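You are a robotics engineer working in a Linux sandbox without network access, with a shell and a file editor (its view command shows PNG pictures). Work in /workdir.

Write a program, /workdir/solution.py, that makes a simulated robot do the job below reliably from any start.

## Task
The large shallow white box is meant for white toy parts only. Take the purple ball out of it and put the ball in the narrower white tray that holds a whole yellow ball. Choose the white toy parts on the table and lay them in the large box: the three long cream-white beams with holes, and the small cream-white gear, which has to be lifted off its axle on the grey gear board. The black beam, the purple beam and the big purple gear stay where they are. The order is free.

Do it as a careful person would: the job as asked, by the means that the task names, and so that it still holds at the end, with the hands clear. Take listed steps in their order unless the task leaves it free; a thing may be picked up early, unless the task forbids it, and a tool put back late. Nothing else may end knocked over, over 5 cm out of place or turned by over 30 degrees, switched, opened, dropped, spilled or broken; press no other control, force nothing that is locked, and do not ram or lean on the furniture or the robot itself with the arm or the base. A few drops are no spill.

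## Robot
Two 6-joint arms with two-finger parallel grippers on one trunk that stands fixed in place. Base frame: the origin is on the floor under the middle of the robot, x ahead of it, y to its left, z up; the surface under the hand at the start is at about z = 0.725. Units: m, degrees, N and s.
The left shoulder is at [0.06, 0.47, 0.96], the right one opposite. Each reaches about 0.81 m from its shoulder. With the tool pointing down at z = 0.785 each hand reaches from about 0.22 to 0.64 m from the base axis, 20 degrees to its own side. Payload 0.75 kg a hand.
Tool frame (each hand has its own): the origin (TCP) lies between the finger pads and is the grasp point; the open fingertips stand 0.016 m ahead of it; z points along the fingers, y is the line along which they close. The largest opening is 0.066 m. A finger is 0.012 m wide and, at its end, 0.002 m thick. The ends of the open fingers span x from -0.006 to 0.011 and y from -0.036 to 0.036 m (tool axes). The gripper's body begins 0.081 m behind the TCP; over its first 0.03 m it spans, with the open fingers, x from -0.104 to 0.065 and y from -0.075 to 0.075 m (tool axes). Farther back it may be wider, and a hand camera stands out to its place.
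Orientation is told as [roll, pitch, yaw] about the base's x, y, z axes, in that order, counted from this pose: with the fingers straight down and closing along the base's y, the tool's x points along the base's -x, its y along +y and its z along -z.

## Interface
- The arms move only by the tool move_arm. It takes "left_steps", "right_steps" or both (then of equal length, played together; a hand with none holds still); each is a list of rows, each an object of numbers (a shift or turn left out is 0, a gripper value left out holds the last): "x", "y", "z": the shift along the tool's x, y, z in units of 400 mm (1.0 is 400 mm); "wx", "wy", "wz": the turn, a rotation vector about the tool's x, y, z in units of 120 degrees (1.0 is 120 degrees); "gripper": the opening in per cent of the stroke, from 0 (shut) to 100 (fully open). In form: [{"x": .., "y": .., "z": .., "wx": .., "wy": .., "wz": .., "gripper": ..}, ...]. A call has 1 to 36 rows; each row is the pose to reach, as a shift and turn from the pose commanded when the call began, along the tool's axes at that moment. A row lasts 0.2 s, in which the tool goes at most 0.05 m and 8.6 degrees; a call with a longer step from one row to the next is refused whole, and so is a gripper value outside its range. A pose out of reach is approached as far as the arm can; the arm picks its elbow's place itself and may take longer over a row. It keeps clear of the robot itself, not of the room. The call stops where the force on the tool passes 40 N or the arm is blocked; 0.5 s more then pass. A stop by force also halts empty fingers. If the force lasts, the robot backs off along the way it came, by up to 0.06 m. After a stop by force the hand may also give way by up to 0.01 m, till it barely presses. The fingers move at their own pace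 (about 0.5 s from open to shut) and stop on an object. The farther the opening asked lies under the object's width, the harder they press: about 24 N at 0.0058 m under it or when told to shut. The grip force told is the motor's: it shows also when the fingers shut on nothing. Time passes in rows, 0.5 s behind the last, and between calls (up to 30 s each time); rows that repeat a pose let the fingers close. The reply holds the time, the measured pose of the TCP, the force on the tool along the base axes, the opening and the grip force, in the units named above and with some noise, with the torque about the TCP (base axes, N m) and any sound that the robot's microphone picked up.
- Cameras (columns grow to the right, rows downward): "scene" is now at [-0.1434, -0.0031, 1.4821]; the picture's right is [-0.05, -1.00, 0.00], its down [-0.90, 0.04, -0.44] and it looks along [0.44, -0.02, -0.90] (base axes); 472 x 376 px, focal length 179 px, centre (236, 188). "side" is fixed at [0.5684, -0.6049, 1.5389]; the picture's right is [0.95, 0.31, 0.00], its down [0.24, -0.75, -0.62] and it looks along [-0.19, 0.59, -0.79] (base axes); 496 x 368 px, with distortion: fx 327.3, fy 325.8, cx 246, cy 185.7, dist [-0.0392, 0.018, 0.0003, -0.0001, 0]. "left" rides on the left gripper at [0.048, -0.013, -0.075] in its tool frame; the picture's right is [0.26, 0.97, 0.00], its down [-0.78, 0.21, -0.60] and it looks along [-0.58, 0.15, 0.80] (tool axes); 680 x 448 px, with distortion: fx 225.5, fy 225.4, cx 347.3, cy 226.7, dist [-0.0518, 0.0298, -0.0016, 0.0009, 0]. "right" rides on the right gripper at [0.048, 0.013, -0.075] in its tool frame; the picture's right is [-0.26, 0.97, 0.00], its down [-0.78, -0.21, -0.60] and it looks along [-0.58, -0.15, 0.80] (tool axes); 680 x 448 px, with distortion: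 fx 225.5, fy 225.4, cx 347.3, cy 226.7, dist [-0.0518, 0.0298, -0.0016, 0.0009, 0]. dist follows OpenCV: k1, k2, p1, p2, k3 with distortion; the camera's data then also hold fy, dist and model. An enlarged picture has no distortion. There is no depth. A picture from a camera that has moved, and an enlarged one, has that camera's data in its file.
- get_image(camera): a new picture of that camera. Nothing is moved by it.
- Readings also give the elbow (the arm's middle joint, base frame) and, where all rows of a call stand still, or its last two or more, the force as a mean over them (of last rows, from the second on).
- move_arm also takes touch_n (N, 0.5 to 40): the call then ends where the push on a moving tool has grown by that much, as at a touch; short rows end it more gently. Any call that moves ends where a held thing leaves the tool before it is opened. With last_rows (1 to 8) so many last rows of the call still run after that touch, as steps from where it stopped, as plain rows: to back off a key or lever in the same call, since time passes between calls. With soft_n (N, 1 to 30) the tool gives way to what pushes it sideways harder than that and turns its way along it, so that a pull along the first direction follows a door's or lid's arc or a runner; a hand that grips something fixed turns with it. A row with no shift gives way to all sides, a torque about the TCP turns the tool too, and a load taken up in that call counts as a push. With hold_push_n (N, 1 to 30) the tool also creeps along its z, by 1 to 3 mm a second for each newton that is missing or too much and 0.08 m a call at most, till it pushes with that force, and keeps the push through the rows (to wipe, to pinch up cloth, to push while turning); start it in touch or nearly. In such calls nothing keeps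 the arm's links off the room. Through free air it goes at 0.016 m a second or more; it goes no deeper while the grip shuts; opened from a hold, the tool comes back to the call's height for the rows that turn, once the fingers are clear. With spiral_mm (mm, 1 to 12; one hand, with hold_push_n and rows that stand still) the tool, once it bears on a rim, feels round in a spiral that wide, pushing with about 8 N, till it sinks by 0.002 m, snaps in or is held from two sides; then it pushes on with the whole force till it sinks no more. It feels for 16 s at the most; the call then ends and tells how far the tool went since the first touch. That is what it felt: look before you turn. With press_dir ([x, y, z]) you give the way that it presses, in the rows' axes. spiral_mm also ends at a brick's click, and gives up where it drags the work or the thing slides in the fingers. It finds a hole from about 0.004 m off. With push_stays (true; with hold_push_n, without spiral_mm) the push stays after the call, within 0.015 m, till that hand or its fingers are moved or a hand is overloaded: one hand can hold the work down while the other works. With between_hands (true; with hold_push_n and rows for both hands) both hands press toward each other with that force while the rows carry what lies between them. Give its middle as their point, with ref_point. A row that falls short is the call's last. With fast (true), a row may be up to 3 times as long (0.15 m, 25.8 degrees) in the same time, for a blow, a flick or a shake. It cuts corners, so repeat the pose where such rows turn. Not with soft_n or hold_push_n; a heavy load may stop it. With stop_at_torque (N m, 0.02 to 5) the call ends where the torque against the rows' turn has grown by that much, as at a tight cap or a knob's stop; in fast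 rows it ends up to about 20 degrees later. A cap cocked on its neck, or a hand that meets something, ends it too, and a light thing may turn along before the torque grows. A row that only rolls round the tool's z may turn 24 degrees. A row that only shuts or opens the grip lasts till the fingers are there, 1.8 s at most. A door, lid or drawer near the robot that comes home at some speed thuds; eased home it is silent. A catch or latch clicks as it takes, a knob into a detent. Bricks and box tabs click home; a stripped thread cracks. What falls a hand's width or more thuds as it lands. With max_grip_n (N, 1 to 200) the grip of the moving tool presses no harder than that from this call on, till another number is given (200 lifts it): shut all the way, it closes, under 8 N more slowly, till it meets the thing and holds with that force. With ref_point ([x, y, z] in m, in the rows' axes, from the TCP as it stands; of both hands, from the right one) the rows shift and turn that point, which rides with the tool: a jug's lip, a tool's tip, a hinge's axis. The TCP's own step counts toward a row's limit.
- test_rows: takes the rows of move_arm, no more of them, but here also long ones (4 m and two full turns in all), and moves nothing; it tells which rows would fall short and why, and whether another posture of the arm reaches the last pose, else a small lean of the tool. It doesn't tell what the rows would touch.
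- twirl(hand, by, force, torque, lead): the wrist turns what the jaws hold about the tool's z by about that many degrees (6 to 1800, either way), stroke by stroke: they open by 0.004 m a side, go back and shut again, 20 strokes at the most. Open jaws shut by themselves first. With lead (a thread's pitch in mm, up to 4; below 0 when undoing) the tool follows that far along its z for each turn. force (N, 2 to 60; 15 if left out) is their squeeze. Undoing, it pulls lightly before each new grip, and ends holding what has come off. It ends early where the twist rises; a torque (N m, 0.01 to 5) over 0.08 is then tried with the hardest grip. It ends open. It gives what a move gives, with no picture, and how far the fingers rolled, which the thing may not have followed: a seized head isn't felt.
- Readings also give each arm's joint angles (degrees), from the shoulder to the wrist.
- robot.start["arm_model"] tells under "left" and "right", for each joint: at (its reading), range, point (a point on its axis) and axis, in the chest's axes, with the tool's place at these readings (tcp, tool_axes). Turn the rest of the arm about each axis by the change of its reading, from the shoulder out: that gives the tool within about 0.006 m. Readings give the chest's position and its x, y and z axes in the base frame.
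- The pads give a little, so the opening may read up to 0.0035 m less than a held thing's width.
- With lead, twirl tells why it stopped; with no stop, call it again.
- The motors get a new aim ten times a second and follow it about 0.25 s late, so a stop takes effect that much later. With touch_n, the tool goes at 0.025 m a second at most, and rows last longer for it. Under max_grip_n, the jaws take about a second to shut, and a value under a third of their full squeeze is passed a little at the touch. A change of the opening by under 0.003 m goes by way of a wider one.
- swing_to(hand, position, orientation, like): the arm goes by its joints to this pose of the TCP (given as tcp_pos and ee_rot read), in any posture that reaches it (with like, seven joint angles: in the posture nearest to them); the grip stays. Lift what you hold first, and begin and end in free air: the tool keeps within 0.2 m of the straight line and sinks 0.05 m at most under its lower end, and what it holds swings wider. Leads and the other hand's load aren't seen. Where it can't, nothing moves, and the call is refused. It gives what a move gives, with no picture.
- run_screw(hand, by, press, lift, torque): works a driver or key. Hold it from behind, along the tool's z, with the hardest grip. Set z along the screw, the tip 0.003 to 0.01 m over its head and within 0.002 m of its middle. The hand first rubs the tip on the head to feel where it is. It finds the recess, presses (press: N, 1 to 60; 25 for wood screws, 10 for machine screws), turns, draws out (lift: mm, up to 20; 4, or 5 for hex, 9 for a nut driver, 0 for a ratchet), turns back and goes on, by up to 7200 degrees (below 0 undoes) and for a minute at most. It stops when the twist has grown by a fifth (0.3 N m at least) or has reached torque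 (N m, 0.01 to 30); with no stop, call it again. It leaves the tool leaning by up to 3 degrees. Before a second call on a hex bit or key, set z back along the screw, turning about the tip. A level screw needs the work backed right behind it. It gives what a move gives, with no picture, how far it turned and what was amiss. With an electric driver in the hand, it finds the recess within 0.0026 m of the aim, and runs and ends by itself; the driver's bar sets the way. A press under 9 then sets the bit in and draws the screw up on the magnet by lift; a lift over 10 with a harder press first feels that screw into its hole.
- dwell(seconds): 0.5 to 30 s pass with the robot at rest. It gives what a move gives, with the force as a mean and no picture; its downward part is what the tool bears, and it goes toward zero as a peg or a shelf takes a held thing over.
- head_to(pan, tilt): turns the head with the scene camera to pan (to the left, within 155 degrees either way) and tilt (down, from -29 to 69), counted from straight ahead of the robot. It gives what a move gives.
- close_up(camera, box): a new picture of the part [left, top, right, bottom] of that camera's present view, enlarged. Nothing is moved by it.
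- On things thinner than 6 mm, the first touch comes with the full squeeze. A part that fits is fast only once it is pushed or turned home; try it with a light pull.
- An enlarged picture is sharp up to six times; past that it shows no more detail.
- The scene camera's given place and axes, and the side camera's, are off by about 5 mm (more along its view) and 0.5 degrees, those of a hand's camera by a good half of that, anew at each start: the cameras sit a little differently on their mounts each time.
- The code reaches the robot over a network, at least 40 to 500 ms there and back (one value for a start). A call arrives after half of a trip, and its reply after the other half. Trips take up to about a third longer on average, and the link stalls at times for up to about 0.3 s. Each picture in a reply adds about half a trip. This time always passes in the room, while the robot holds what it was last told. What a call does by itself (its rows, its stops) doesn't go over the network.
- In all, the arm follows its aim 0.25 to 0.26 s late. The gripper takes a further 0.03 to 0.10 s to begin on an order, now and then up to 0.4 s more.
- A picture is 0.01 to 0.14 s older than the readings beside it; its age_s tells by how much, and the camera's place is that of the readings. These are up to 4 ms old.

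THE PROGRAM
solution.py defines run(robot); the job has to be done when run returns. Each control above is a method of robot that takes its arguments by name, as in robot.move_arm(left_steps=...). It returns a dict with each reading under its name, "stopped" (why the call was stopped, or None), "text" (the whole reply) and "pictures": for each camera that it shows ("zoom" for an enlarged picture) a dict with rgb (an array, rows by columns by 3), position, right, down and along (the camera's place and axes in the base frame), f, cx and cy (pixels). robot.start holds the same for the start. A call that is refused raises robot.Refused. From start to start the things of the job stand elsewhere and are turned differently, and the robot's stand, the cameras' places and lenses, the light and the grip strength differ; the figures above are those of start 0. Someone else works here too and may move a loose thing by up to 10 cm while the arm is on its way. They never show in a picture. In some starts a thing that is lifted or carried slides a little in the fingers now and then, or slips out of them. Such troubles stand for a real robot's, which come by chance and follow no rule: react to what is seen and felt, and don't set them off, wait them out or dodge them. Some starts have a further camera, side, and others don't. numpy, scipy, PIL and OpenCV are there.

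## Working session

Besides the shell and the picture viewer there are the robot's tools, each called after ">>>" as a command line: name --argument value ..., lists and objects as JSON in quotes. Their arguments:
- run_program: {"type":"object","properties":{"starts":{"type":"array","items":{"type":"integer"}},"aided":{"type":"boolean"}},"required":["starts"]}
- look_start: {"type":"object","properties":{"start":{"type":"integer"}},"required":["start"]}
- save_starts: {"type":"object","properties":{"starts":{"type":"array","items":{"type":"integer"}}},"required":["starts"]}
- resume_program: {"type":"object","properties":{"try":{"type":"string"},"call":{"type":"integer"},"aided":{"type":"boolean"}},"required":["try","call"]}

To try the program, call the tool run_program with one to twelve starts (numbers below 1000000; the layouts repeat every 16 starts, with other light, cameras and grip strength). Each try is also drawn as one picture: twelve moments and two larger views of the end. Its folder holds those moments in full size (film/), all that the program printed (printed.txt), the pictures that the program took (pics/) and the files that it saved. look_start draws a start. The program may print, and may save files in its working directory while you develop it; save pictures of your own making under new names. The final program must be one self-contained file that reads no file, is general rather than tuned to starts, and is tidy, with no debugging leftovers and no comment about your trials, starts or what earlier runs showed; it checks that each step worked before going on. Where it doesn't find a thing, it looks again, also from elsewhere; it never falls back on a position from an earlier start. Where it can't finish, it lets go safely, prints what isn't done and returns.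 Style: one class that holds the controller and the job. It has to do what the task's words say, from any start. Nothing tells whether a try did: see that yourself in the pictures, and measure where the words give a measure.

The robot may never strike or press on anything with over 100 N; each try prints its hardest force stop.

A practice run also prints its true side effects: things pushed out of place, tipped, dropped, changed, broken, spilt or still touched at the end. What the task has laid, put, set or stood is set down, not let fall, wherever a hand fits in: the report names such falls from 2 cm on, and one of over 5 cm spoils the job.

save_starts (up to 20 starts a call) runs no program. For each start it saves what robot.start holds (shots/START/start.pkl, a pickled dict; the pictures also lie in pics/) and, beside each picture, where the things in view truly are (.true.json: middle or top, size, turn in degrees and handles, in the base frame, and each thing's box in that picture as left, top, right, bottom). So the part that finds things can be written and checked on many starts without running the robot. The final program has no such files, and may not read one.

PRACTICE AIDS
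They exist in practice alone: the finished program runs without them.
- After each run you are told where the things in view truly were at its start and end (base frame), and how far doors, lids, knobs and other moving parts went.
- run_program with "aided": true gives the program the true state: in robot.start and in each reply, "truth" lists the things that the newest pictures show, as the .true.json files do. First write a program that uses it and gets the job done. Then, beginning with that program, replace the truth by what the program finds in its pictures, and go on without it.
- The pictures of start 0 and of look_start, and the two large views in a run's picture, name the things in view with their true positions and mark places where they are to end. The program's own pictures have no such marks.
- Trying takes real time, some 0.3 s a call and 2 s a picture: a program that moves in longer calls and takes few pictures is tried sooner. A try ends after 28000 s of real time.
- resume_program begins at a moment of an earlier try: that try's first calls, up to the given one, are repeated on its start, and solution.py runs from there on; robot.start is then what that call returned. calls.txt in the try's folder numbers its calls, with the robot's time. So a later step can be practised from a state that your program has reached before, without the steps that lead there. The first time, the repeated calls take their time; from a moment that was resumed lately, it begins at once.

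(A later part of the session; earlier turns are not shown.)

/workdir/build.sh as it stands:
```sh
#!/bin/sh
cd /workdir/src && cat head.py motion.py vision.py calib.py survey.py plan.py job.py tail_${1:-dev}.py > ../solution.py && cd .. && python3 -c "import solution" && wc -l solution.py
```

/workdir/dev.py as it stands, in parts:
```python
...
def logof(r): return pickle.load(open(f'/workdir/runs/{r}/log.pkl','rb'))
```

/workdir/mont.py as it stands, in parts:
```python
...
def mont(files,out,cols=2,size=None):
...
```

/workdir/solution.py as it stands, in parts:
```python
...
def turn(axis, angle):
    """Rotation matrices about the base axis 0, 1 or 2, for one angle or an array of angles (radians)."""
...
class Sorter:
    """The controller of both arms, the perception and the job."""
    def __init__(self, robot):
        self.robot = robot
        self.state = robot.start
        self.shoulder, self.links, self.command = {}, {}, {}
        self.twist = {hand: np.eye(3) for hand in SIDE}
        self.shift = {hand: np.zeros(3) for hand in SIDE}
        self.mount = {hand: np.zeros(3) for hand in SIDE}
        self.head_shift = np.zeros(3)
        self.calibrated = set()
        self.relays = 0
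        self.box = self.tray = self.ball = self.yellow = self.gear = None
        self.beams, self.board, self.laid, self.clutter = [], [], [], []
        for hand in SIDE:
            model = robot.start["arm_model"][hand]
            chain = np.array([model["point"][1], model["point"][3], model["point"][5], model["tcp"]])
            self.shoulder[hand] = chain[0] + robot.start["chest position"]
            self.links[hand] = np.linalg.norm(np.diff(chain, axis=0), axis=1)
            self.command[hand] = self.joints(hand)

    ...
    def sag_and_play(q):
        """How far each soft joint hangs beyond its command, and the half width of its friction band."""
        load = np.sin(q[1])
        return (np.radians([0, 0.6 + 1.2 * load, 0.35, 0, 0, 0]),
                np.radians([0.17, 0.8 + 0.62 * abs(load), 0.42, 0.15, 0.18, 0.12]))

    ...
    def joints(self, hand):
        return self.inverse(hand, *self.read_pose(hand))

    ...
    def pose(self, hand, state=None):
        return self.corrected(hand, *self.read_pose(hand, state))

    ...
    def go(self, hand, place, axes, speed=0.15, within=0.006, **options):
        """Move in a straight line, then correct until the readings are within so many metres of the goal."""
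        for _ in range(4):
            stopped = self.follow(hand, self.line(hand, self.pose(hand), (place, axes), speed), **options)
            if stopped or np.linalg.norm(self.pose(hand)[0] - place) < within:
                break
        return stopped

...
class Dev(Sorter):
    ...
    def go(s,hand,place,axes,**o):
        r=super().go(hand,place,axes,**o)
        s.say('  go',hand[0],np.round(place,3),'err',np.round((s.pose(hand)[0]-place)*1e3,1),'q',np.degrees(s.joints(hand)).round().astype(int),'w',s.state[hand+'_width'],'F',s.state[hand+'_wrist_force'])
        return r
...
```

```bash
cd /workdir && ls runs/011_start4 && head -30 runs/011_start4/calls.txt | cut -c1-200; grep -h -B1 "touch err" runs/011_*/trace.txt runs/009_*/trace.txt | grep -v "^--" | paste - - | sed 's/  */ /g' | sed -E 's/.*go (.) (\[[^]]*\]).* w ([0-9.]*) F.*touch err/\1 \2 w \3 /' | sort -k6,6 | awk '{print}' | cut -c1-110 | head -150
```

```text
calls.txt
film
film.png
log.pkl
pics
printed.txt
solution.py
trace.txt
1 2.2 s move_arm
2 3.7 s move_arm
3 7.8 s move_arm
4 9.4 s move_arm
5 10.9 s head_to
6 11.4 s close_up
7 12.0 s close_up
8 12.6 s close_up
9 13.9 s close_up
10 14.5 s close_up
11 15.2 s close_up
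12 19.7 s move_arm
13 22.7 s move_arm
14 24.2 s move_arm
15 24.6 s close_up
16 27.6 s move_arm
17 28.0 s close_up
18 29.7 s close_up
19 30.4 s close_up
20 31.0 s close_up
21 32.9 s move_arm
22 35.3 s move_arm
23 35.7 s close_up
24 37.5 s move_arm
25 39.4 s move_arm
26 39.8 s close_up
27 41.6 s move_arm
28 43.1 s move_arm
29 44.6 s move_arm
30 46.2 s move_arm
l [0.227 0.08 0.751] w 0.0083  [-5.3 3.2 -0.4] [-1.8, 9.5, 17.0]
l [0.345 0.217 0.749] w 0.0085  [ 2.6 -4.4 0.8] [-5.2, 5.5, 13.3]
l [0.447 0.073 0.747] w 0.0256  [-0.2 0.9 -1.3] [3.2, -1.6, 11.0]
l [0.481 0.067 0.751] w 0.0259  [-2.5 2.2 0.9] [-2.6, 2.2, 8.1]
l [0.549 0.184 0.749] w 0.0259  [-1.5 1. -0.1] [-16.5, 6.1, 6.1]
l [0.605 0.221 0.748] w 0.0259  [-1.3 0.7 -1.2] [-15.3, 6.1, 8.1]
l [0.491 0.078 0.749] w 0.026  [-0.7 0.9 -2.3] [-3.7, 4.2, 10.1]
l [0.605 0.175 0.748] w 0.026  [ 2.9 0.7 -1.8] [0.3, 0.5, 2.3]
l [0.314 0.144 0.749] w 0.0426  [ 0.7 -3. -0. ] [-6.6, 7.0, 5.3]
l [0.33 0.147 0.749] w 0.0429  [ 0.1 -1.1 0.6] [-0.7, 1.1, 9.0]
r [0.408 0.026 0.751] w 0.0429  [2.1 2.1 7.3] [-4.4, -6.4, 6.5]
l [0.346 0.157 0.749] w 0.043  [-1.3 0.9 0. ] [1.2, 0.1, 9.2]
r [0.411 0.031 0.751] w 0.0434  [0.5 2.4 5.3] [-5.2, -10.2, 5.0]
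l [0.337 0.071 0.751] w 0.0435  [ 1.4 -2.6 -0.2] [-1.2, 2.6, 2.7]
l [0.564 0.269 0.761] w 0.0473  [-0.6 0.3 -8.5] [-4.5, 0.4, 7.7]
l [0.566 0.189 0.761] w 0.0476  [ 2.2 -1.6 4.1] [-8.4, 5.1, 6.7]
l [0.63 0.14 0.761] w 0.0476  [ 1.6 0. -0.8] [7.3, -2.5, 2.8]
r [0.341 0.032 0.761] w 0.048  [ 0.3 0.8 -0.4] [-5.6, -10.6, 3.9]
l [0.408 0.25 0.761] w 0.0481  [ 0.2 0.7 -6.7] [-5.9, 4.1, 10.4]
l [0.594 0.238 0.761] w 0.0483  [ 2. 0.4 -0.7] [1.4, 0.2, 4.5]
l [0.567 0.19 0.761] w 0.0489  [ 1.8 -1.3 4.8] [21.9, -11.7, 4.2]
l [0.644 0.198 0.761] w 0.0489  [ 3.1 -1.6 -3. ] [-4.8, 0.8, 4.0]
l [0.305 0.495 0.761] w 0.049  [ 1. -0.4 -2.4] [-0.5, 0.7, 9.7]
l [0.466 0.393 0.761] w 0.049  [ 3.6 -0.4 -2. ] [-12.2, 0.3, 6.3]
l [0.5 0.127 0.761] w 0.049  [ 0.6 -0.7 2. ] [-0.8, 2.6, 7.2]
l [0.508 0.237 0.761] w 0.049  [ 2.4 -2. 6. ] [7.6, -5.0, 9.6]
l [0.626 0.194 0.761] w 0.0491  [-0.4 -1.2 -3.6] [-8.9, 3.0, 6.3]
l [0.324 0.443 0.761] w 0.0492  [ 2.4 -1.4 -15.6] [-3.5, 2.3, 38.9]
l [0.584 0.24 0.761] w 0.0492  [1.9 0. 0.8] [12.7, -5.5, 6.6]
l [0.606 0.077 0.761] w 0.0493  [ 1.3 -0.1 -2.3] [-15.0, 14.0, 4.3]
l [0.6 0.15 0.761] w 0.0496  [-0.5 -0.9 3.6] [0.4, 0.3, 5.3]
l [0.341 0.486 0.761] w 0.0502  [ 2. -0.4 -1. ] [-2.8, 0.1, 15.7]
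l [ 0.37 -0.035 0.75 ] w 0.0258  [ 0.2 1.8 -0.7] [1.5, -2.2, 8.9]
r [ 0.243 -0.401 0.75 ] w 0.0261  [0.2 0.1 0.2] [-9.8, -5.6, 11.3]
r [ 0.302 -0.153 0.75 ] w 0.0083  [1.2 0.8 2.8] [-1.7, -2.4, 12.3]
r [ 0.314 -0.066 0.75 ] w 0.0083  [-0.6 0.9 3.4] [-13.3, -16.3, 7.6]
r [ 0.323 -0.154 0.75 ] w 0.0083  [0. 0.9 3.9] [-0.1, 0.5, 6.6]
r [ 0.325 -0.053 0.75 ] w 0.0084  [1.9 2.7 1.9] [-0.3, -2.7, 12.5]
r [ 0.329 -0.124 0.75 ] w 0.0082  [ 0.8 1.3 -0.7] [9.8, 13.9, 7.4]
r [ 0.338 -0.068 0.75 ] w 0.0083  [0.7 1.8 1.4] [-4.8, -9.3, 6.5]
r [ 0.354 -0.075 0.75 ] w 0.0083  [1.6 2.5 2.2] [-7.4, -8.5, 5.8]
r [ 0.354 -0.095 0.75 ] w 0.0084  [1. 0.9 4.7] [-4.9, -10.9, 7.3]
r [ 0.356 -0.019 0.75 ] w 0.0092  [1. 2.9 2.9] [-7.2, -14.8, 6.5]
r [ 0.358 -0.123 0.75 ] w 0.0085  [0.5 0.8 1.8] [-5.5, -7.6, 7.7]
r [ 0.365 -0.073 0.75 ] w 0.0089  [-0.7 0.6 1.8] [2.0, 1.2, 7.7]
r [ 0.371 -0.013 0.75 ] w 0.0084  [3.7 3.1 4.9] [-8.0, -15.2, 6.3]
r [ 0.392 -0.071 0.75 ] w 0.0259  [ 0.7 1.1 -0.2] [-2.9, -5.1, 11.5]
r [ 0.397 -0.108 0.75 ] w 0.0083  [ 1.4 1.1 -1.3] [4.4, 6.9, 10.6]
r [ 0.448 -0.086 0.75 ] w 0.0084  [1.3 0.9 5. ] [3.1, 4.0, 7.3]
r [ 0.456 -0.148 0.75 ] w 0.0082  [2.6 1.4 4.1] [-8.5, -3.6, 3.3]
r [ 0.481 -0.138 0.75 ] w 0.0083  [0.7 0.8 5.1] [-18.6, -11.0, 4.8]
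r [ 0.482 -0.087 0.75 ] w 0.0081  [-0.6 -0.1 5.2] [-8.1, -7.2, 7.6]
r [ 0.487 -0.098 0.75 ] w 0.0083  [2. 2. 1.6] [-12.8, -8.0, 4.5]
r [ 0.56 -0.215 0.75 ] w 0.0259  [0.5 0.9 0.5] [-21.0, -11.3, 8.9]
r [ 0.655 -0.314 0.75 ] w 0.0258  [ 1. -1.8 0.4] [-4.2, -2.1, 5.0]
l [ 0.364 -0.047 0.748] w 0.0256  [ 0.7 -2.5 -1.3] [-1.3, 2.2, 5.8]
l [0.23 0.227 0.75 ] w 0.0089  [ 15. -11.7 1.5] [0.7, 4.2, 21.8]
l [0.248 0.205 0.75 ] w 0.0083  [ 4. -2.6 1.5] [-3.8, 3.5, 6.5]
l [0.268 0.166 0.75 ] w 0.0083  [ 2.4 -3.2 1.3] [-2.3, 1.9, 7.4]
l [0.273 0.14 0.75 ] w 0.0081  [ 4. -5.7 1.5] [-6.8, 7.7, 13.8]
l [0.281 0.105 0.75 ] w 0.0085  [ 0.2 -1.3 -4.8] [-6.9, 8.7, 11.0]
l [0.286 0.159 0.75 ] w 0.0085  [ 0.2 -3.6 1.6] [-5.5, 9.3, 3.6]
l [0.545 0.027 0.76 ] w 0.0488  [ 1.6 -0.9 2.4] [-0.3, -1.1, 2.8]
r [ 0.235 -0.252 0.747] w 0.026  [-1.7 -2.7 -4.1] [-2.5, -0.8, 8.5]
r [ 0.246 -0.165 0.747] w 0.0258  [1.9 1.6 0.6] [-4.6, -5.4, 6.2]
r [ 0.249 -0.247 0.748] w 0.0257  [1.2 0.3 3.3] [0.7, -1.6, 19.1]
r [ 0.253 -0.333 0.747] w 0.0257  [ 0.9 -0.4 -1.9] [-6.6, -3.3, 13.7]
r [ 0.259 -0.332 0.747] w 0.0259  [ 1.9 1.5 -1.1] [-8.3, -3.8, 14.0]
r [ 0.261 -0.328 0.747] w 0.0259  [ 0.1 1. -1.4] [-9.2, -4.7, 17.7]
r [ 0.272 -0.287 0.749] w 0.0259  [-0.9 -1.1 -0.7] [-3.3, -2.4, 22.7]
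r [ 0.274 -0.29 0.749] w 0.0259  [ 0.7 0.8 -0.4] [-7.7, -3.8, 5.9]
r [ 0.282 -0.233 0.748] w 0.0259  [-2.3 -1.6 0.4] [3.6, 3.4, 9.9]
r [ 0.285 -0.268 0.749] w 0.026  [ 2. 0.8 -0.3] [4.1, 1.0, 14.0]
r [ 0.295 -0.122 0.749] w 0.0083  [1. 2. 4.5] [3.9, 8.3, 8.9]
r [ 0.295 -0.315 0.747] w 0.0259  [ 1.2 0.8 -1.8] [-6.1, -3.4, 15.9]
r [ 0.311 -0.363 0.747] w 0.0258  [ 0.4 -0.3 -1.6] [-10.9, -1.7, 13.0]
r [ 0.318 -0.245 0.748] w 0.026  [ 0.5 -1.6 2.5] [-6.9, -4.8, 15.5]
r [ 0.319 -0.02 0.749] w 0.0084  [ 1.2 -0.4 2.8] [-2.8, -4.7, 8.4]
r [ 0.319 -0.071 0.749] w 0.0082  [2.3 3.6 3.5] [-5.9, -8.9, 5.4]
r [ 0.325 -0.01 0.743] w 0.0428  [ 1.7 3.6 13.7] [6.5, 14.2, 6.6]
r [ 0.329 -0.107 0.761] w 0.0488  [0.4 1.1 0.2] [-7.7, -8.0, 3.7]
r [ 0.334 -0.354 0.748] w 0.0257  [ 1.3 0.3 -1.7] [-10.2, -5.3, 16.9]
r [ 0.335 -0.354 0.748] w 0.026  [-2. -1.8 -1.8] [-2.6, 2.0, 19.6]
r [ 0.337 -0.112 0.749] w 0.0083  [ 0.5 -0.6 0.4] [-1.5, -0.9, 7.3]
r [ 0.345 -0.169 0.749] w 0.0083  [0.3 0.6 2.1] [0.8, -1.9, 8.1]
r [ 0.35 -0.036 0.749] w 0.0084  [ 1.1 -0.2 2.4] [-4.1, -6.4, 9.6]
r [ 0.351 -0.044 0.749] w 0.0106  [-0.2 -0.5 2.8] [2.7, 3.6, 11.0]
r [ 0.354 -0.06 0.749] w 0.0082  [-0.8 0.2 2.9] [1.7, 2.6, 10.4]
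r [ 0.356 -0.033 0.749] w 0.0084  [0.9 3.1 4.5] [-5.8, -10.5, 8.2]
r [ 0.37 -0.111 0.749] w 0.0082  [0.4 1.6 0.8] [1.1, 3.1, 8.3]
r [ 0.371 -0.293 0.748] w 0.026  [0.8 0.9 2. ] [-7.7, -3.5, 11.7]
r [ 0.373 -0.013 0.743] w 0.0426  [0.7 3.8 4.2] [-1.8, -6.5, 6.4]
r [ 0.374 -0.044 0.749] w 0.0084  [2.6 0.7 2.7] [-7.2, -8.7, 7.4]
r [ 0.374 -0.051 0.749] w 0.0111  [-1.9 -0.2 2.2] [-3.8, -6.2, 10.3]
r [ 0.374 -0.113 0.749] w 0.0084  [-0.7 -0.5 0.9] [-2.8, -1.3, 6.0]
r [ 0.375 -0.054 0.749] w 0.0084  [1.4 3.5 3.4] [-9.4, -13.1, 7.3]
r [ 0.377 -0.066 0.761] w 0.0485  [ 2.3 2.2 -1.7] [-11.9, -16.7, 6.2]
r [ 0.381 -0.054 0.743] w 0.0354  [-0.9 -1.6 37.8] [6.6, 12.1, -11.7]
r [ 0.387 -0.042 0.749] w 0.0084  [ 1.4 2.5 10.7] [-11.1, -14.1, 8.6]
r [ 0.392 -0.144 0.749] w 0.0083  [1. 1.1 1.6] [-10.7, -12.5, 4.3]
r [ 0.395 -0.027 0.749] w 0.0084  [-1.3 2. 0.8] [-4.6, -7.2, 7.5]
r [ 0.4 -0.108 0.743] w 0.0432  [2. 1.8 9.3] [10.0, 12.1, 4.0]
r [ 0.401 -0.084 0.749] w 0.0081  [0.2 2.1 3.2] [3.0, 3.0, 10.1]
r [ 0.402 -0.056 0.749] w 0.0083  [ 1.2 0.4 -1. ] [-3.5, -3.3, 9.6]
r [ 0.41 -0.018 0.752] w 0.042  [2.4 4. 6.8] [-4.2, -7.2, 6.0]
r [ 0.414 -0.147 0.749] w 0.0083  [ 1. 0.8 -1.6] [-11.3, -7.4, 10.8]
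r [ 0.419 -0.064 0.742] w 0.0425  [0.3 1.7 5. ] [7.3, 16.6, 2.4]
r [ 0.427 -0.174 0.753] w 0.0435  [2.3 1.9 2.7] [-4.8, -4.3, 7.0]
r [ 0.433 -0.071 0.742] w 0.043  [ 1.7 1.6 12. ] [1.3, 4.1, 7.9]
r [ 0.447 -0.014 0.753] w 0.0429  [ 1.5 0.8 -0.8] [-4.9, -6.8, 3.9]
r [ 0.457 -0.333 0.749] w 0.0259  [-0.2 -1.1 -0.8] [-3.6, -0.4, 13.4]
r [ 0.458 -0.307 0.749] w 0.026  [1.7 0.1 2.3] [13.5, 6.2, 10.6]
r [ 0.472 -0.14 0.749] w 0.0258  [-1.1 -1.1 -0. ] [-6.8, -5.8, 8.7]
r [ 0.474 -0.348 0.748] w 0.0259  [ 0.3 -0.4 -1.5] [-4.1, -1.5, 11.3]
r [ 0.481 -0.078 0.748] w 0.0258  [ 1.4 2.6 -1. ] [-11.8, -13.7, 7.4]
r [ 0.485 -0.293 0.749] w 0.0259  [-1.8 -2. -2.1] [-9.9, -4.2, 14.5]
r [ 0.487 -0.294 0.749] w 0.0257  [ 3.3 -0.1 -1.4] [-9.4, -4.1, 12.3]
r [ 0.492 -0.297 0.749] w 0.0257  [ 0. -1.7 -1.6] [0.5, -0.6, 13.6]
r [ 0.496 -0.24 0.749] w 0.026  [2.3 1.5 1.9] [-14.4, -8.7, 8.2]
r [ 0.514 -0.326 0.749] w 0.0259  [ 2.1 -0.1 -0.6] [-13.8, -3.8, 9.0]
r [ 0.515 -0.295 0.747] w 0.0258  [ 1.9 0.5 -1.3] [-16.8, -6.5, 6.1]
r [ 0.518 -0.277 0.748] w 0.0259  [-0. -2.3 -1.6] [-5.1, -2.1, 12.7]
r [ 0.52 -0.361 0.748] w 0.026  [ 1. -0.1 -1.6] [-5.2, -2.0, 2.8]
r [ 0.547 -0.436 0.749] w 0.0257  [ 1.1 0.2 -1.2] [-18.8, -3.2, 8.5]
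r [ 0.549 -0.256 0.746] w 0.0257  [ 1.1 0.6 -3.6] [-12.0, -4.4, 4.7]
r [ 0.549 -0.257 0.746] w 0.026  [ 2.6 0.9 -4. ] [-13.2, -4.1, 7.7]
r [ 0.549 -0.293 0.749] w 0.0259  [ 1. 0.5 -0.4] [-18.0, -6.5, 8.6]
r [ 0.577 -0.18 0.752] w 0.026  [-1. -0.9 -0.1] [9.8, 5.6, 7.4]
r [ 0.581 -0.328 0.746] w 0.0261  [2. 1.4 3.4] [14.8, 6.3, 7.9]
r [ 0.581 -0.329 0.746] w 0.0261  [2.2 0.9 9.7] [19.2, 5.9, -9.0]
r [ 0.597 -0.174 0.758] w 0.0064  [ 6.7 3.4 14.7] [-11.7, -6.6, 10.2]
r [ 0.599 -0.173 0.775] w 0.057  [-0.2 -0.3 1.4] [-11.2, -5.3, 8.7]
r [ 0.605 -0.335 0.748] w 0.026  [ 2.6 0.5 -2.1] [17.3, 2.3, 6.1]
r [ 0.605 -0.337 0.748] w 0.0257  [-2.9 1.9 -1.9] [-22.8, -3.3, 7.1]
r [ 0.611 -0.351 0.749] w 0.026  [ 1.7 0.5 -1.2] [-14.1, -2.1, 7.5]
r [ 0.621 -0.156 0.793] w 0.0046  [2.7 3.8 5.4] [-1.7, 1.0, 15.4]
r [ 0.621 -0.165 0.793] w 0.0056  [ -0.3 -0.7 -10.9] [-13.5, -7.4, 7.7]
r [ 0.624 -0.319 0.748] w 0.0259  [-0.5 -1. 0.9] [-9.0, -1.1, 7.8]
r [ 0.633 -0.205 0.751] w 0.0259  [0.4 0.4 1.1] [-21.4, -8.8, 9.0]
r [ 0.635 -0.286 0.749] w 0.026  [ 1.8 -1.1 0.6] [-1.6, -2.5, 5.4]
r [0.237 0.072 0.75 ] w 0.0085  [ 0.1 -0.4 1.9] [-10.5, -20.6, 7.9]
r [0.26 0.096 0.75 ] w 0.0081  [2.1 4. 3. ] [-8.1, -18.9, 5.4]
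r [0.265 0.092 0.75 ] w 0.0085  [-0.3 -0.8 2.3] [-4.8, -12.2, 4.2]
r [0.292 0.1 0.75 ] w 0.0085  [2.4 4.2 2.8] [0.2, 0.9, 4.3]
r [0.415 0.019 0.75 ] w 0.043  [ 2.3 5.5 11.8] [-2.4, -4.6, 7.4]
```

```bash
cd /workdir && sed -n 128,160p runs/011_start4/trace.txt | cut -c1-220 | sed 's/  */ /g'; ls runs/011_start4/film
```

```text
 272.9 go r [0.3 0.056 0.838] err [1.2 1. 2.5] q [ 59 61 47 21 69 -86] w 0.0232 F [13.3, 22.6, -4.9]
 274.6 send r open 0.066 w 0.0659 p [0.3015 0.0564 0.8407] F [8.9, 16.1, -5.3] 
 274.6 LAID beam [0.246 0.11 0.728] 135 pic 48
 274.6 seen off [10. -6. 0.] 0
 276.8 go r [0.302 0.056 0.87 ] err [-0.2 1.1 -0.7] q [ 59 59 44 21 73 -84] w 0.0659 F [-0.8, -1.2, -8.6]
 283.0 go r [ 0.258 -0.396 1.086] err [-0.8 0.2 0.4] q [ 25 -18 103 -5 96 2] w 0.0659 F [1.1, 1.7, -9.3]
 283.0 SURVEY pic 49 box(0.272,0.160,135|0.81,1.00) tray(0.305,0.483,4|0.89,1.00) ball(0.335,0.484,0|0.98,1.00) yellow ball(0.240,0.495,0|0.86,0.99) beam(0.487,0.057,135|0.99,1.00) big gear(0.467,0.385,0|0.96,0.91) gear(
 283.0 PLAN beam box 4.6 left [-0.012 0.014 0.017] pitch 15 roll -7 head -45
 289.9 send l open 0.066 w 0.0659 p [0.2581 0.4036 1.078 ] F [1.1, 0.0, 0.2] 
 294.0 go l [0.453 0.105 0.814] err [-1. -0.2 -1.7] q [-37 49 73 -24 47 21] w 0.0659 F [-12.6, 10.5, 3.1]
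 294.0 fit beam [0.4963 0.0564 0.7267] d [-5.3 4.9 1.8] 0.7 s 0.99 m 0.99 v 1.0 pic 52
 296.6 send l open 0.026 w 0.0259 p [0.4534 0.1037 0.8124] F [-8.6, 6.6, 3.3] 
 298.7 go l [0.484 0.07 0.764] err [0.7 1. 1.7] q [-39 61 58 -21 49 15] w 0.0259 F [-15.5, 12.9, 4.0]
 298.7 fit beam [0.4401 0.1018 0.7284] d [-56.2 45.4 1.7] -0.3 s 0.99 m 1.0 v 0.68 pic 53
 305.8 go l [0.481 0.067 0.762] err [ 2.4 -3.1 4.6] q [-39 62 58 -22 48 15] w 0.0259 F [-3.5, 2.6, -7.4]
 307.7 go l [0.481 0.067 0.751] err [-1.6 1.3 -2.9] q [-39 63 59 -22 47 16] w 0.0259 F [4.0, -3.5, 5.0]
 310.2 touch err [-2.5 2.2 0.9] [-2.6, 2.2, 8.1]
 311.9 send l open 0.0 w 0.0084 p [0.479 0.0696 0.7459] F [-6.9, 6.0, 5.6] 
 314.2 go l [0.479 0.07 0.77 ] err [-0.8 1.1 -1.9] q [-39 61 58 -21 50 14] w 0.0084 F [6.2, -4.3, -8.1]
 314.2 PUT
 316.9 go l [0.478 0.071 0.88 ] err [ 1.2 -1.2 1.7] q [-39 51 53 -18 64 8] w 0.0081 F [-1.4, 1.9, -7.7]
 322.4 go l [0.23 0.227 0.88 ] err [ 0.9 -1.5 1.2] q [-41 15 113 -26 63 108] w 0.0081 F [10.7, -8.4, -4.2]
 324.6 go l [0.23 0.227 0.787] err [ 0.5 -1.3 3.1] q [-41 29 117 -33 48 119] w 0.0081 F [5.0, -0.6, 16.3]
 328.3 send l None w 0.0084 p [0.2309 0.225 0.7822] F [2.3, -1.8, -8.7] stopped in row 5 (left hand): the force on the tool passed its limit at 40 N (the readings are from after the stop); the commanded pose is now t
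 328.3 go l [0.23 0.227 0.763] err [ 0.7 -2.2 18.9] q [-41 30 118 -34 46 119] w 0.0084 F [2.3, -1.8, -8.7]
 330.6 go l [0.23 0.227 0.75 ] err [ 11.8 -12.1 19.5] q [-41 33 117 -37 43 123] w 0.0089 F [-5.4, 7.5, 26.8]
 339.7 touch err [ 15. -11.7 1.5] [0.7, 4.2, 21.8]
 341.4 send l open 0.023 w 0.0216 p [0.2436 0.2161 0.7474] F [-1.0, 5.3, 24.4] 
 345.0 go l [0.23 0.227 0.785] err [0.9 1.1 0.5] q [-41 30 118 -32 47 120] w 0.0224 F [-2.7, 1.6, -9.4]
 347.0 go l [0.268 0.25 0.846] err [-2.4 -0.6 -1. ] q [-34 21 113 -26 59 118] w 0.0224 F [-2.8, 0.3, -9.8]
 348.7 send l open 0.066 w 0.0656 p [0.2672 0.2495 0.8473] F [-2.6, 0.6, -7.5] 
 348.7 LAID beam [0.216 0.215 0.728] 405 pic 57
 348.7 seen off [11. -3. 0.] -3
00_0s.png
01_28s.png
02_45s.png
03_69s.png
04_85s.png
05_112s.png
06_133s.png
07_168s.png
08_198s.png
09_248s.png
10_294s.png
11_359s.png
```

```bash
cd /workdir && cat mont.py && cat > t13.py <<'E'
import sys
from dev import *
r=sys.argv[1]; L=logof(r)
ims=[L[int(k)]['pic']['rgb'] for k in sys.argv[2:]]
mont(ims,'v/a.png',2 if len(ims)<5 else 3)
E
python3 - <<'E'
from dev import *
L=logof('011_start4')
for k in (54,55,56,57): print(k,L[k]['camera'],L[k]['tag'],L[k]['pic']['rgb'].shape,L[k]['state']['time'])
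E
```

```text
import sys
from PIL import Image, ImageDraw
def mont(files,out,cols=2,size=None):
    ims=[Image.open(f).convert('RGB') if isinstance(f,str) else Image.fromarray(f) for f in files]
    if size: ims=[i.resize((size,int(i.height*size/i.width))) for i in ims]
    w=max(i.width for i in ims);h=max(i.height for i in ims)
    W=Image.new('RGB',(w*cols,h*((len(ims)+cols-1)//cols)))
    for k,i in enumerate(ims):
        if isinstance(files[k],str): ImageDraw.Draw(i).text((3,3),'/'.join(files[k].split('/')[-3:]).replace('pics/',''),fill=(255,255,0))
        W.paste(i,((k%cols)*w,(k//cols)*h))
    W.save(out)
if __name__=='__main__':
    mont(sys.argv[4:],sys.argv[1],int(sys.argv[2]),int(sys.argv[3]) or None)
54 scene put (376, 472, 3) 324.6
55 scene put (376, 472, 3) 324.6
56 scene put (376, 472, 3) 324.6
57 left laid (449, 680, 3) 348.7
```

```bash
cd /workdir && python3 t13.py 011_start4 54 57 && python3 -c "
from mont import mont
mont(['v/a.png','runs/011_start4/film/11_359s.png'],'v/b.png',1)"
```

```text
(no output)
```

View /workdir/v/b.png

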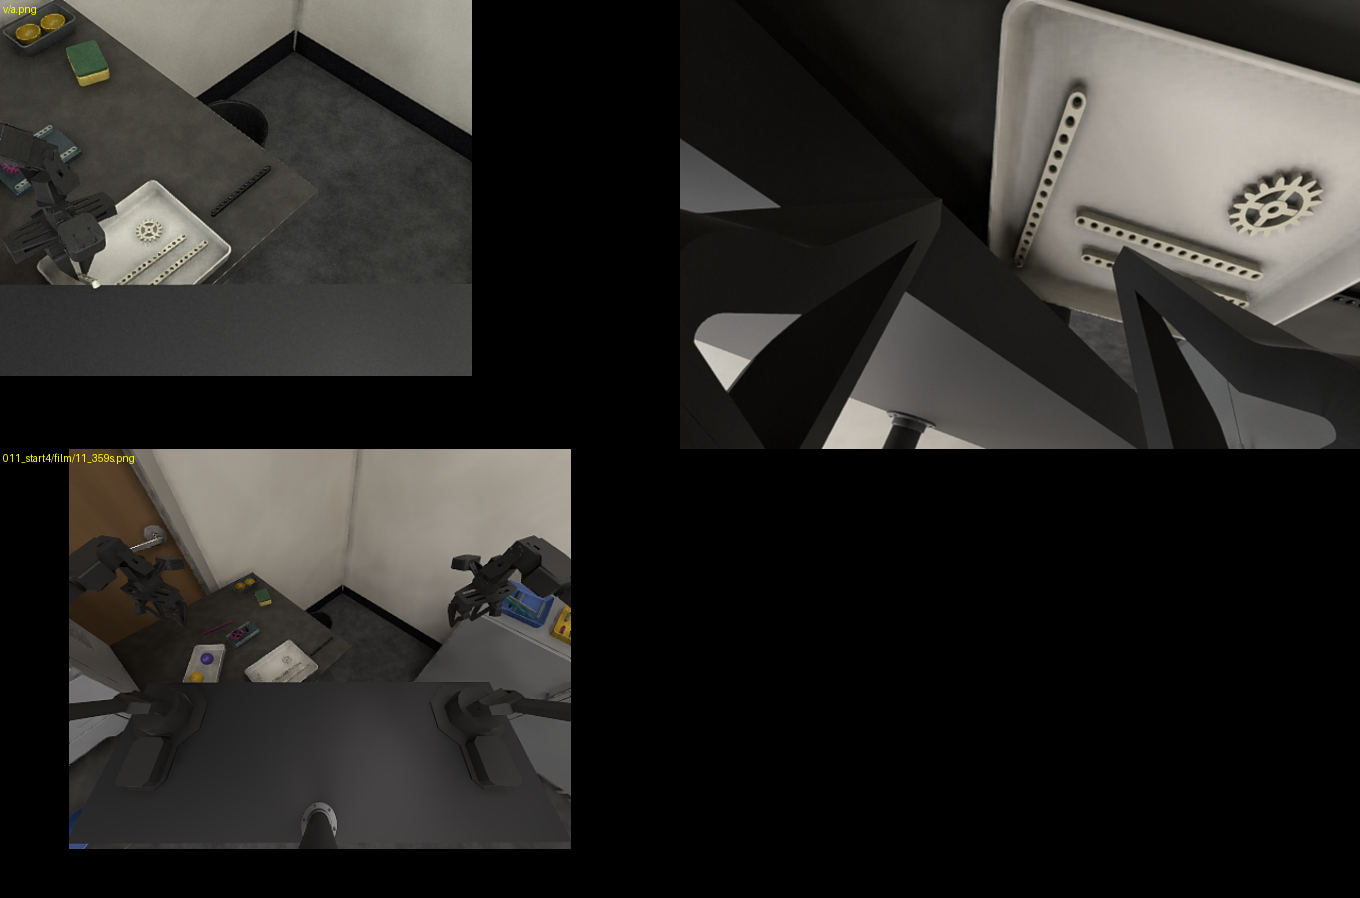

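```bash
cd /workdir && sed -n 50,76p runs/011_start14/trace.txt | cut -c1-200 | sed 's/  */ /g'; awk '$2>75 && $2<112' runs/011_start14/calls.txt | tr '\n' ';'; echo; grep -n -B8 -A7 "left the tool" runs/011_start2/trace.txt | cut -c1-200 | sed 's/  */ /g'; cat src/tail_exp.py | head -60
```

```text
 70.5 CAL right twist [ 0.2 3. -2.3] shift [-5.1 -8.9 -0.3] mount [-4.6 0.8 3.9]
 70.5 PLAN gear box 5.8 right [-0.002 -0.004 0.01 ] pitch 32 roll -10 head 84
 74.5 send r open 0.066 w 0.0659 p [ 0.3969 -0.1 0.8474] F [0.5, 1.3, 5.4] 
 79.1 go r [ 0.611 -0.199 0.831] err [ 0.6 -1.5 0. ] q [ 19 58 58 36 42 -86] w 0.0659 F [-17.9, -5.7, 4.9]
 79.1 fit gear [ 0.636 -0.1639 0.759 ] d [-3.6 -7.4 4. ] -0.0 s 0.99 m 0.95 v 1.0 pic 24
 80.8 send r open 0.057 w 0.057 p [ 0.6129 -0.2001 0.8312] F [-12.8, -3.9, 5.1] 
 82.4 go r [ 0.634 -0.168 0.791] err [-1.2 1.4 0.3] q [ 22 69 44 33 42 -82] w 0.057 F [-23.1, -9.2, 3.2]
 82.4 fit gear [ 0.6354 -0.1607 0.7593] d [-0.6 3.2 0.2] -0.0 s 0.98 m 1.0 v 0.98 pic 25
 83.8 go r [ 0.633 -0.165 0.787] err [0.5 0.5 0.5] q [ 22 70 43 34 43 -81] w 0.057 F [-23.4, -9.6, 4.2]
 87.8 go r [ 0.633 -0.165 0.769] err [ 0.1 -0.3 0.9] q [ 22 71 44 35 41 -83] w 0.057 F [24.0, 11.1, -10.0]
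 89.2 send r open 0.0 w 0.0433 p [ 0.6317 -0.1658 0.7693] F [25.8, 10.2, -2.9] 
 91.3 go r [ 0.632 -0.166 0.793] err [-0.9 -1.7 -2. ] q [ 22 69 45 33 43 -81] w 0.0433 F [19.4, 8.1, -9.1]
 91.3 BOARD 0.86 pic 26
 91.3 PUT
 92.8 go r [ 0.631 -0.167 0.8 ] err [ 0. -0.1 0.4] q [ 22 68 45 33 43 -81] w 0.0433 F [17.9, 6.8, -8.5]
 94.7 send r None w 0.0056 p [ 0.619 -0.1654 0.8026] F [-17.1, -6.9, 2.2] stopped in row 7 (right hand): the held thing left the tool; the commanded pose is now the measured one
 94.7 go r [ 0.456 -0.123 0.8 ] err [163.4 -42.1 2.6] q [ 23 66 46 27 45 -69] w 0.0056 F [-17.1, -6.9, 2.2]
 94.7 TROUBLE it slipped out of the fingers pic 26
 95.9 send l open 0.066 w 0.0659 p [0.2428 0.4125 1.0818] F [0.4, 1.7, -2.0] 
 97.3 go r [ 0.621 -0.165 0.793] err [ -1.8 -0.9 -14.7] q [ 23 69 45 28 44 -71] w 0.0056 F [-18.0, -8.3, 11.1]
 99.1 touch err [ -0.3 -0.7 -10.9] [-13.5, -7.4, 7.7]
 100.5 send r open 0.0206 w 0.0207 p [ 0.6179 -0.167 0.7687] F [-6.8, -3.0, 4.2] 
 102.3 SOUND ['heard: thud']
 102.3 go r [ 0.618 -0.167 0.87 ] err [ 0.2 -0.9 -6.2] q [ 23 62 42 24 54 -65] w 0.0207 F [0.5, -0.8, -7.8]
 106.8 go r [ 0.245 -0.409 1.08 ] err [ 0.6 -0.6 -0.1] q [ 20 -20 104 0 93 -3] w 0.0207 F [9.3, 4.7, 5.5]
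 106.8 SURVEY pic 27 box(0.423,-0.068,90|1.00,1.00) tray(0.598,0.185,96|0.99,1.00) ball(0.598,0.144,0|0.95,1.00) yellow ball(0.610,0.250,0|0.99,1.00) beam(0.305,-0.322,118|1.00,1.00) beam(0.627,-0.296
 106.8 SCOUT
58 79.1 s move_arm;59 79.2 s close_up;60 80.8 s move_arm;61 82.4 s move_arm;62 82.5 s close_up;63 83.8 s move_arm;64 85.4 s move_arm;65 86.6 s move_arm;66 87.8 s move_arm;67 89.2 s move_arm;68 91.3 s move_arm;69 91.4 s close_up;70 92.8 s move_arm;71 94.7 s move_arm;72 95.9 s move_arm;73 97.3 s move_arm;74 98.3 s move_arm;75 99.1 s move_arm;76 100.5 s move_arm;77 102.3 s move_arm;78 106.8 s move_arm;79 106.8 s close_up;80 107.0 s close_up;81 107.1 s close_up;82 111.9 s move_arm;
58- 82.9 go r [ 0.637 -0.167 0.79 ] err [ 1. 2.3 -1.4] q [ 21 71 40 36 46 -83] w 0.057 F [-28.0, -10.1, 4.9]
59- 82.9 fit gear [ 0.6386 -0.1603 0.7587] d [-0.2 2.3 0.3] 0.0 s 0.98 m 0.98 v 0.89 pic 25
60- 84.2 go r [ 0.637 -0.164 0.786] err [-1.1 -0.1 -0.3] q [ 21 71 42 37 45 -84] w 0.057 F [30.1, 11.4, -9.2]
61- 85.8 go r [ 0.637 -0.164 0.768] err [ 1.6 -0.2 1.8] q [ 21 73 40 36 45 -83] w 0.057 F [-25.5, -9.6, 5.8]
62- 87.1 send r open 0.0 w 0.0431 p [ 0.6395 -0.1641 0.7711] F [-16.9, -6.1, 4.7] 
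63- 89.1 go r [ 0.64 -0.164 0.795] err [-0.3 -0.8 -0.1] q [ 21 70 40 35 46 -81] w 0.0431 F [29.3, 11.2, -9.3]
64- 89.1 BOARD 0.81 pic 26
65- 89.1 PUT
66: 91.3 send r None w 0.0046 p [ 0.6199 -0.1551 0.8028] F [-26.1, -10.9, 3.9] stopped in row 7 (right hand): the held thing left the tool; the commanded pose is now the measured one
67- 91.3 go r [ 0.397 -0.062 0.79 ] err [223. -93.3 12.8] q [ 23 68 42 28 48 -68] w 0.0046 F [-26.1, -10.9, 3.9]
68- 91.3 TROUBLE it slipped out of the fingers pic 26
69- 92.5 send l open 0.066 w 0.0657 p [0.2521 0.4107 1.0879] F [3.4, -1.8, 2.7] 
70- 93.8 go r [ 0.621 -0.156 0.793] err [0.8 3.1 1.4] q [ 23 69 42 30 47 -69] w 0.0046 F [-21.4, -9.5, 20.0]
71- 95.5 touch err [2.7 3.8 5.4] [-1.7, 1.0, 15.4]
72- 96.9 send r open 0.0196 w 0.0197 p [ 0.6154 -0.1565 0.7682] F [6.6, 2.9, 5.2] 
73- 99.8 go r [ 0.615 -0.157 0.87 ] err [0.6 1.1 5.6] q [ 24 62 39 25 57 -62] w 0.0197 F [19.4, 8.3, -4.7]


class Dev(Sorter):
    def __init__(s, robot):
        s.log=[]; s.lines=[]; s.T=[]
        super().__init__(robot)
    def say(s,*a):
        s.lines.append(f"{s.state['time']:6.1f} "+' '.join(str(x) for x in a))
    def picture(s,camera,box):
        lens = s.robot.start["pictures"][camera]
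        edges = np.tile([lens["cx"], lens["cy"]], 2) + lens["f"] * np.array(box)
        edges = np.clip(edges, 0, np.tile(lens["rgb"].shape[1::-1], 2)).round().astype(int)
        r=s.robot.close_up(camera=camera, box=edges.tolist())
        s.T=r.get('truth',[])
        s.log.append(dict(camera=camera,pic=r["pictures"]["zoom"],truth=s.T,state={k:v for k,v in s.state.items() if k not in('pictures','truth')},
            cal=(dict(s.twist),{h:v.copy() for h,v in s.shift.items()},{h:v.copy() for h,v in s.mount.items()},s.head_shift.copy()),laid=list(s.laid),box=s.box,tray=s.tray,tag=getattr(s,'tag','')))
        return r["pictures"]["zoom"]
    def send(s,hand,commands,opening=None,**o):
        r=super().send(hand,commands,opening,**o)
        if r or opening is not None: s.say('  send',hand[0],'open' if opening is not None else '',opening,'w',s.state[hand+'_width'],'p',np.round(s.pose(hand)[0],4),'F',s.state[hand+'_wrist_force'],(r or '')[:150])
        if 'sound' in s.state['text'] or 'hear' in s.state['text']: s.say('  SOUND',[l for l in s.state['text'].split('\n') if 'sound' in l or 'hear' in l])
        return r
    def go(s,hand,place,axes,**o):
        r=super().go(hand,place,axes,**o)
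        s.say('  go',hand[0],np.round(place,3),'err',np.round((s.pose(hand)[0]-place)*1e3,1),'q',np.degrees(s.joints(hand)).round().astype(int),'w',s.state[hand+'_width'],'F',s.state[hand+'_wrist_force'])
        return r
    def touch_down(s,hand,place,axes):
        r=super().touch_down(hand,place,axes); s.say('  touch err',np.round((s.pose(hand)[0]-place)*1e3,1),s.state[hand+'_wrist_force']); return r
    def fit(s,views,thing,*a,**k):
        r=super().fit(views,thing,*a,**k)
        if len(views)<3: s.say('  fit',r['kind'],np.round(r['place'],4),'d',np.round((r['place']-thing['place'])*1e3,1),round(np.degrees(r['yaw']-thing['yaw']),1),'s',round(r.get('score',0),2),'m',round(r['matched'],2),'v',round(r['visible'],2),'pic',len(s.log)-1)
        return r
    def survey(s,extra=()):
        s.tag='survey'; super().survey(extra)
        s.say('SURVEY pic',len(s.log)-3,*[f"{t['kind']}({t['place'][0]:.3f},{t['place'][1]:.3f},{np.degrees(t['yaw']):.0f}|{t.get('score',0):.2f},{t.get('matched',0):.2f})" for t in s.things() if t['kind'] not in('board','axle')])
    def calibrate(s,hand):
        s.tag='cal'; super().calibrate(hand)
        s.say('CAL',hand,'twist',Rotation.from_matrix(s.twist[hand]).as_rotvec(degrees=True).round(1),'shift',(s.shift[hand]*1e3).round(1),'mount',(s.mount[hand]*1e3).round(1))
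    def best_grasp(s,thing,container,*a):
        r=super().best_grasp(thing,container,*a)
        s.say('PLAN',thing['kind'],container['kind'],round(r[0],2),r[1],*( [np.round(r[2]-thing['place'],3),'pitch',round(np.degrees(np.arcsin(-r[3][2,0]))),'roll',round(np.degrees(np.arcsin(r[3][2,1]))),'head',round(np.degrees(np.arctan2(-r[3][1,0],-r[3][0,0])))] if r[1] else []))
        return r
    def take(s,*a):
        s.tag='take'; return super().take(*a)
    def put(s,*a):
        s.tag='put'; s.say('PUT'); return super().put(*a)
    def check_laid(s,hand,rest,c):
        s.tag='laid'; s.say('LAID',rest['kind'],np.round(rest['place'],3),round(np.degrees(rest['yaw'])),'pic',len(s.log)); super().check_laid(hand,rest,c)
        t=s.ball if rest['kind']=='ball' else s.laid[-1]; s.say('  seen off',np.round((t['place']-rest['place'])*1e3),round(np.degrees(wrap(t['yaw']-rest['yaw'],np.pi))))
    def scout(s):
        s.tag='scout'; s.say('SCOUT'); return super().scout()
    def refresh(s,c):
        r=super().refresh(c)
        if r is not c: s.say('MOVED',c['kind'],np.round((r['place']-c['place'])*1e3),round(np.degrees(r['yaw']-c['yaw']),1))
        return r
    def require(s,c,t):
        if not c: s.say('TROUBLE',t,'pic',len(s.log)-1)
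        super().require(c,t)
```

```bash
cd /workdir && cat > src/tail_exp.py <<'E'


def run(robot):
    np.set_printoptions(suppress=True,precision=4)
    s=Sorter(robot); h='right'
    def show(tag):
        r=robot.close_up(camera=h,box=[150,60,500,300])
        g=[t for t in r.get('truth',[]) if 'gear' in t['name'] and 'white' in t['name']]
        p,a=s.pose(h)
        print(tag,round(r['time'],1),'w',r[h+'_width'],'gf',r[h+'_grip_force'],p,[( (np.array(t.get('centre',t.get('top')))-p)@a,t.get('tilt')) for t in g][:1])
    show('start')
    for k in range(2):
        s.state=robot.dwell(seconds=4); show('dwell')
    q=s.joints(h); sag,play=s.sag_and_play(q); s.command[h]=q-sag
    p,a=s.pose(h)
    for k in range(1,7):
        r=s.go(h,p+np.array([-0.01,0.003,0.001])*k,turn(2,-0.06*k)@a,speed=0.05,within=1); show('go %s'%r)
E
cat > /tmp/fix.py <<'E'
import re
s=open('/workdir/solution.py').read()
s=s.replace('model = robot.start["arm_model"][hand]','model = robot.start["arm_model"][hand]')
E
./build.sh exp
```

```text
1153 solution.py
```

>>> resume_program --try "011_start14" --call 70 --aided true

```text
start 14: the program crashed; ended at 93 s after 1 calls; force stops 0; side effects: gear small is still touched; picture: runs/012_start14/film.png
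truly, at the start (base frame, m): plastic ball middle [0.43, -0.068, 0.755], turned -90.0 degrees; white ball tray top [0.605, 0.187, 0.728], turned -84.0 degrees; long kit beam middle [0.308, -0.321, 0.729], turned 118.0 degrees; white empty parts tray top [0.43, -0.068, 0.728], turned -90.0 degrees; long kit beam middle [0.632, -0.296, 0.729], turned -102.0 degrees; long kit beam middle [0.523, -0.274, 0.729], turned 67.0 degrees; small gear middle [0.64, -0.155, 0.758], turned -90.0 degrees; long kit beam middle [0.42, -0.298, 0.729], turned -90.0 degrees; empty parts tray middle [0.43, -0.068, 0.74], turned -90.0 degrees
truly, at the end (base frame, m): plastic ball middle [0.602, 0.144, 0.755], turned -62.0 degrees; white ball tray top [0.606, 0.187, 0.728], turned -84.0 degrees; long kit beam middle [0.308, -0.321, 0.729], turned 118.0 degrees; white empty parts tray top [0.43, -0.068, 0.728], turned -90.0 degrees; long kit beam middle [0.632, -0.296, 0.729], turned -102.0 degrees; long kit beam middle [0.523, -0.274, 0.729], turned 67.0 degrees; small gear middle [0.638, -0.158, 0.789], turned -90.0 degrees; big gear middle [0.639, -0.107, 0.758], turned -91.0 degrees; gear board middle [0.639, -0.132, 0.747], turned -91.0 degrees; long kit beam middle [0.77, -0.07, 0.729], turned -100.0 degrees; empty parts tray middle [0.43, -0.068, 0.74], turned -90.0 degrees; sponge middle [0.78, -0.35, 0.741]; long kit beam middle [0.42, -0.298, 0.729], turned -90.0 degrees; half of a split ball middle [0.939, -0.311, 0.742], turned -90.0 degrees; ball tray middle [0.606, 0.187, 0.742], turned -84.0 degrees; scrap tray middle [0.935, -0.34, 0.742], turned -88.0 degrees
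truly, parts that move: printer front flap turns from 0 (shut) to 88 (open) degrees: -0 at the start, -0 to -0 on the way, -0 at the end; print key slides from 0 (shut) to 2 (open) mm: -0 at the start, -0 to -0 on the way, -0 at the end; stop key slides from 0 (shut) to 2 (open) mm: -0 at the start, -0 to -0 on the way, -0 at the end; printer power switch turns from 0 (shut) to 24 (open) degrees: 24 at the start, 24 to 24 on the way, 24 at the end; printer paper drawer slides from 0 (shut) to 310 (open) mm: 0 at the start, 0 to 0 on the way, 0 at the end
Traceback (most recent call last):
  File "solution.py", line 1147, in run
    show('start')
    ~~~~^^^^^^^^^
  File "solution.py", line 1146, in show
    print(tag,round(r['time'],1),'w',r[h+'_width'],'gf',r[h+'_grip_force'],p,[( (np.array(t.get('centre',t.get('top')))-p)@a,t.get('tilt')) for t in g][:1])
                    ~^^^^^^^^
KeyError: 'time'
```

```bash
cd /workdir && sed -i "s/round(r\['time'\],1),'w',r\[h+'_width'\],'gf',r\[h+'_grip_force'\]/s.state['time'],'w',s.state[h+'_width'],'gf',s.state[h+'_grip_force']/; s/and 'white' in t\['name'\]/and 'small' in t['name']/" src/tail_exp.py && ./build.sh exp
```

```text
1153 solution.py
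```

>>> resume_program --try "011_start14" --call 70 --aided true

```text
start 14: the program ran to its end; ended at 112 s after 17 calls; force stops 0; side effects: gear small is still touched; picture: runs/013_start14/film.png
truly, at the start (base frame, m): plastic ball middle [0.43, -0.068, 0.755], turned -90.0 degrees; white ball tray top [0.605, 0.187, 0.728], turned -84.0 degrees; long kit beam middle [0.308, -0.321, 0.729], turned 118.0 degrees; white empty parts tray top [0.43, -0.068, 0.728], turned -90.0 degrees; long kit beam middle [0.632, -0.296, 0.729], turned -102.0 degrees; long kit beam middle [0.523, -0.274, 0.729], turned 67.0 degrees; small gear middle [0.64, -0.155, 0.758], turned -90.0 degrees; long kit beam middle [0.42, -0.298, 0.729], turned -90.0 degrees; empty parts tray middle [0.43, -0.068, 0.74], turned -90.0 degrees
truly, at the end (base frame, m): plastic ball middle [0.602, 0.144, 0.755], turned -62.0 degrees; white ball tray top [0.606, 0.187, 0.728], turned -84.0 degrees; long kit beam middle [0.308, -0.321, 0.729], turned 118.0 degrees; white empty parts tray top [0.43, -0.068, 0.728], turned -90.0 degrees; long kit beam middle [0.632, -0.296, 0.729], turned -102.0 degrees; long kit beam middle [0.523, -0.274, 0.729], turned 67.0 degrees; small gear middle [0.581, -0.142, 0.795], turned -111.0 degrees; big gear middle [0.639, -0.107, 0.758], turned -91.0 degrees; gear board middle [0.639, -0.132, 0.747], turned -91.0 degrees; empty parts tray middle [0.43, -0.068, 0.74], turned -90.0 degrees; long kit beam middle [0.77, -0.07, 0.729], turned -100.0 degrees; long kit beam middle [0.42, -0.298, 0.729], turned -90.0 degrees; sponge middle [0.78, -0.35, 0.741]; ball tray middle [0.606, 0.187, 0.742], turned -84.0 degrees;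 printer front flap middle [0.57, 0.525, 0.935], turned to -0.0 degrees (shut 0.0, open 88.0); plastic ball middle [0.615, 0.251, 0.755], turned -82.0 degrees
truly, parts that move: printer front flap turns from 0 (shut) to 88 (open) degrees: -0 at the start, -0 to -0 on the way, -0 at the end
start 92.8 w 0.0433 gf 33.1 [ 0.6361 -0.1587  0.8006] [(array([0.0057, 0.0008, 0.0103]), 1)]
dwell 97.6 w 0.0433 gf 33.0 [ 0.6362 -0.1585  0.8024] [(array([0.0063, 0.001 , 0.0108]), 1)]
dwell 102.3 w 0.0433 gf 33.1 [ 0.6363 -0.1585  0.8039] [(array([0.006 , 0.001 , 0.0104]), 0)]
go None 103.9 w 0.0433 gf 32.7 [ 0.6276 -0.1551  0.8144] [(array([0.0057, 0.0007, 0.0113]), 0)]
go None 105.5 w 0.0433 gf 32.3 [ 0.6162 -0.152   0.8061] [(array([0.0054, 0.0004, 0.0112]), 1)]
go None 107.0 w 0.0433 gf 32.6 [ 0.606  -0.1492  0.8063] [(array([0.0065, 0.0002, 0.012 ]), 1)]
go None 108.6 w 0.0433 gf 32.8 [ 0.5967 -0.1466  0.8091] [(array([ 0.0067, -0.0002,  0.0117]), 1)]
go None 110.2 w 0.0433 gf 33.2 [ 0.5862 -0.1437  0.8091] [(array([ 0.0076, -0.0008,  0.0125]), 2)]
go None 111.7 w 0.0433 gf 33.1 [ 0.5766 -0.1403  0.8092] [(array([ 0.0076, -0.0015,  0.0128]), 2)]
```

```bash
cd /workdir && grep -E "MOVED|TROUBLE" runs/009_*/trace.txt runs/011_*/trace.txt | grep -v "gear is not where" | sed 's/runs\///; s/\/trace.txt//; s/  */ /g' | cut -c1-120; cat runs/011_start14/printed.txt | head -20; grep -l "slid\|slip" runs/*/printed.txt
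```

```text
009_start2: 151.6 MOVED box [-14. 8. 0.] 2.5
009_start2: 163.2 TROUBLE it slipped out of the fingers pic 44
009_start3: 107.0 TROUBLE the ball did not stay where it was put pic 30
009_start3: 181.0 TROUBLE the fingers did not get the beam pic 44
011_start12: 148.5 TROUBLE the fingers did not get the beam pic 35
011_start14: 94.7 TROUBLE it slipped out of the fingers pic 26
011_start15: 217.4 TROUBLE the fingers did not get the beam pic 44
011_start15: 279.6 TROUBLE the beam is not seen in the box pic 53
011_start15: 369.8 TROUBLE the fingers did not get the beam pic 67
011_start15: 435.6 TROUBLE the beam is not seen in the box pic 76
011_start2: 91.3 TROUBLE it slipped out of the fingers pic 26
011_start2: 126.8 TROUBLE the fingers did not get the gear pic 31
011_start9: 207.7 TROUBLE the beam is not seen in the box pic 48
Trying again: it slipped out of the fingers
Not done: the white gear into the large box
runs/002_start0/printed.txt
runs/009_start2/printed.txt
runs/011_start14/printed.txt
runs/011_start2/printed.txt
```

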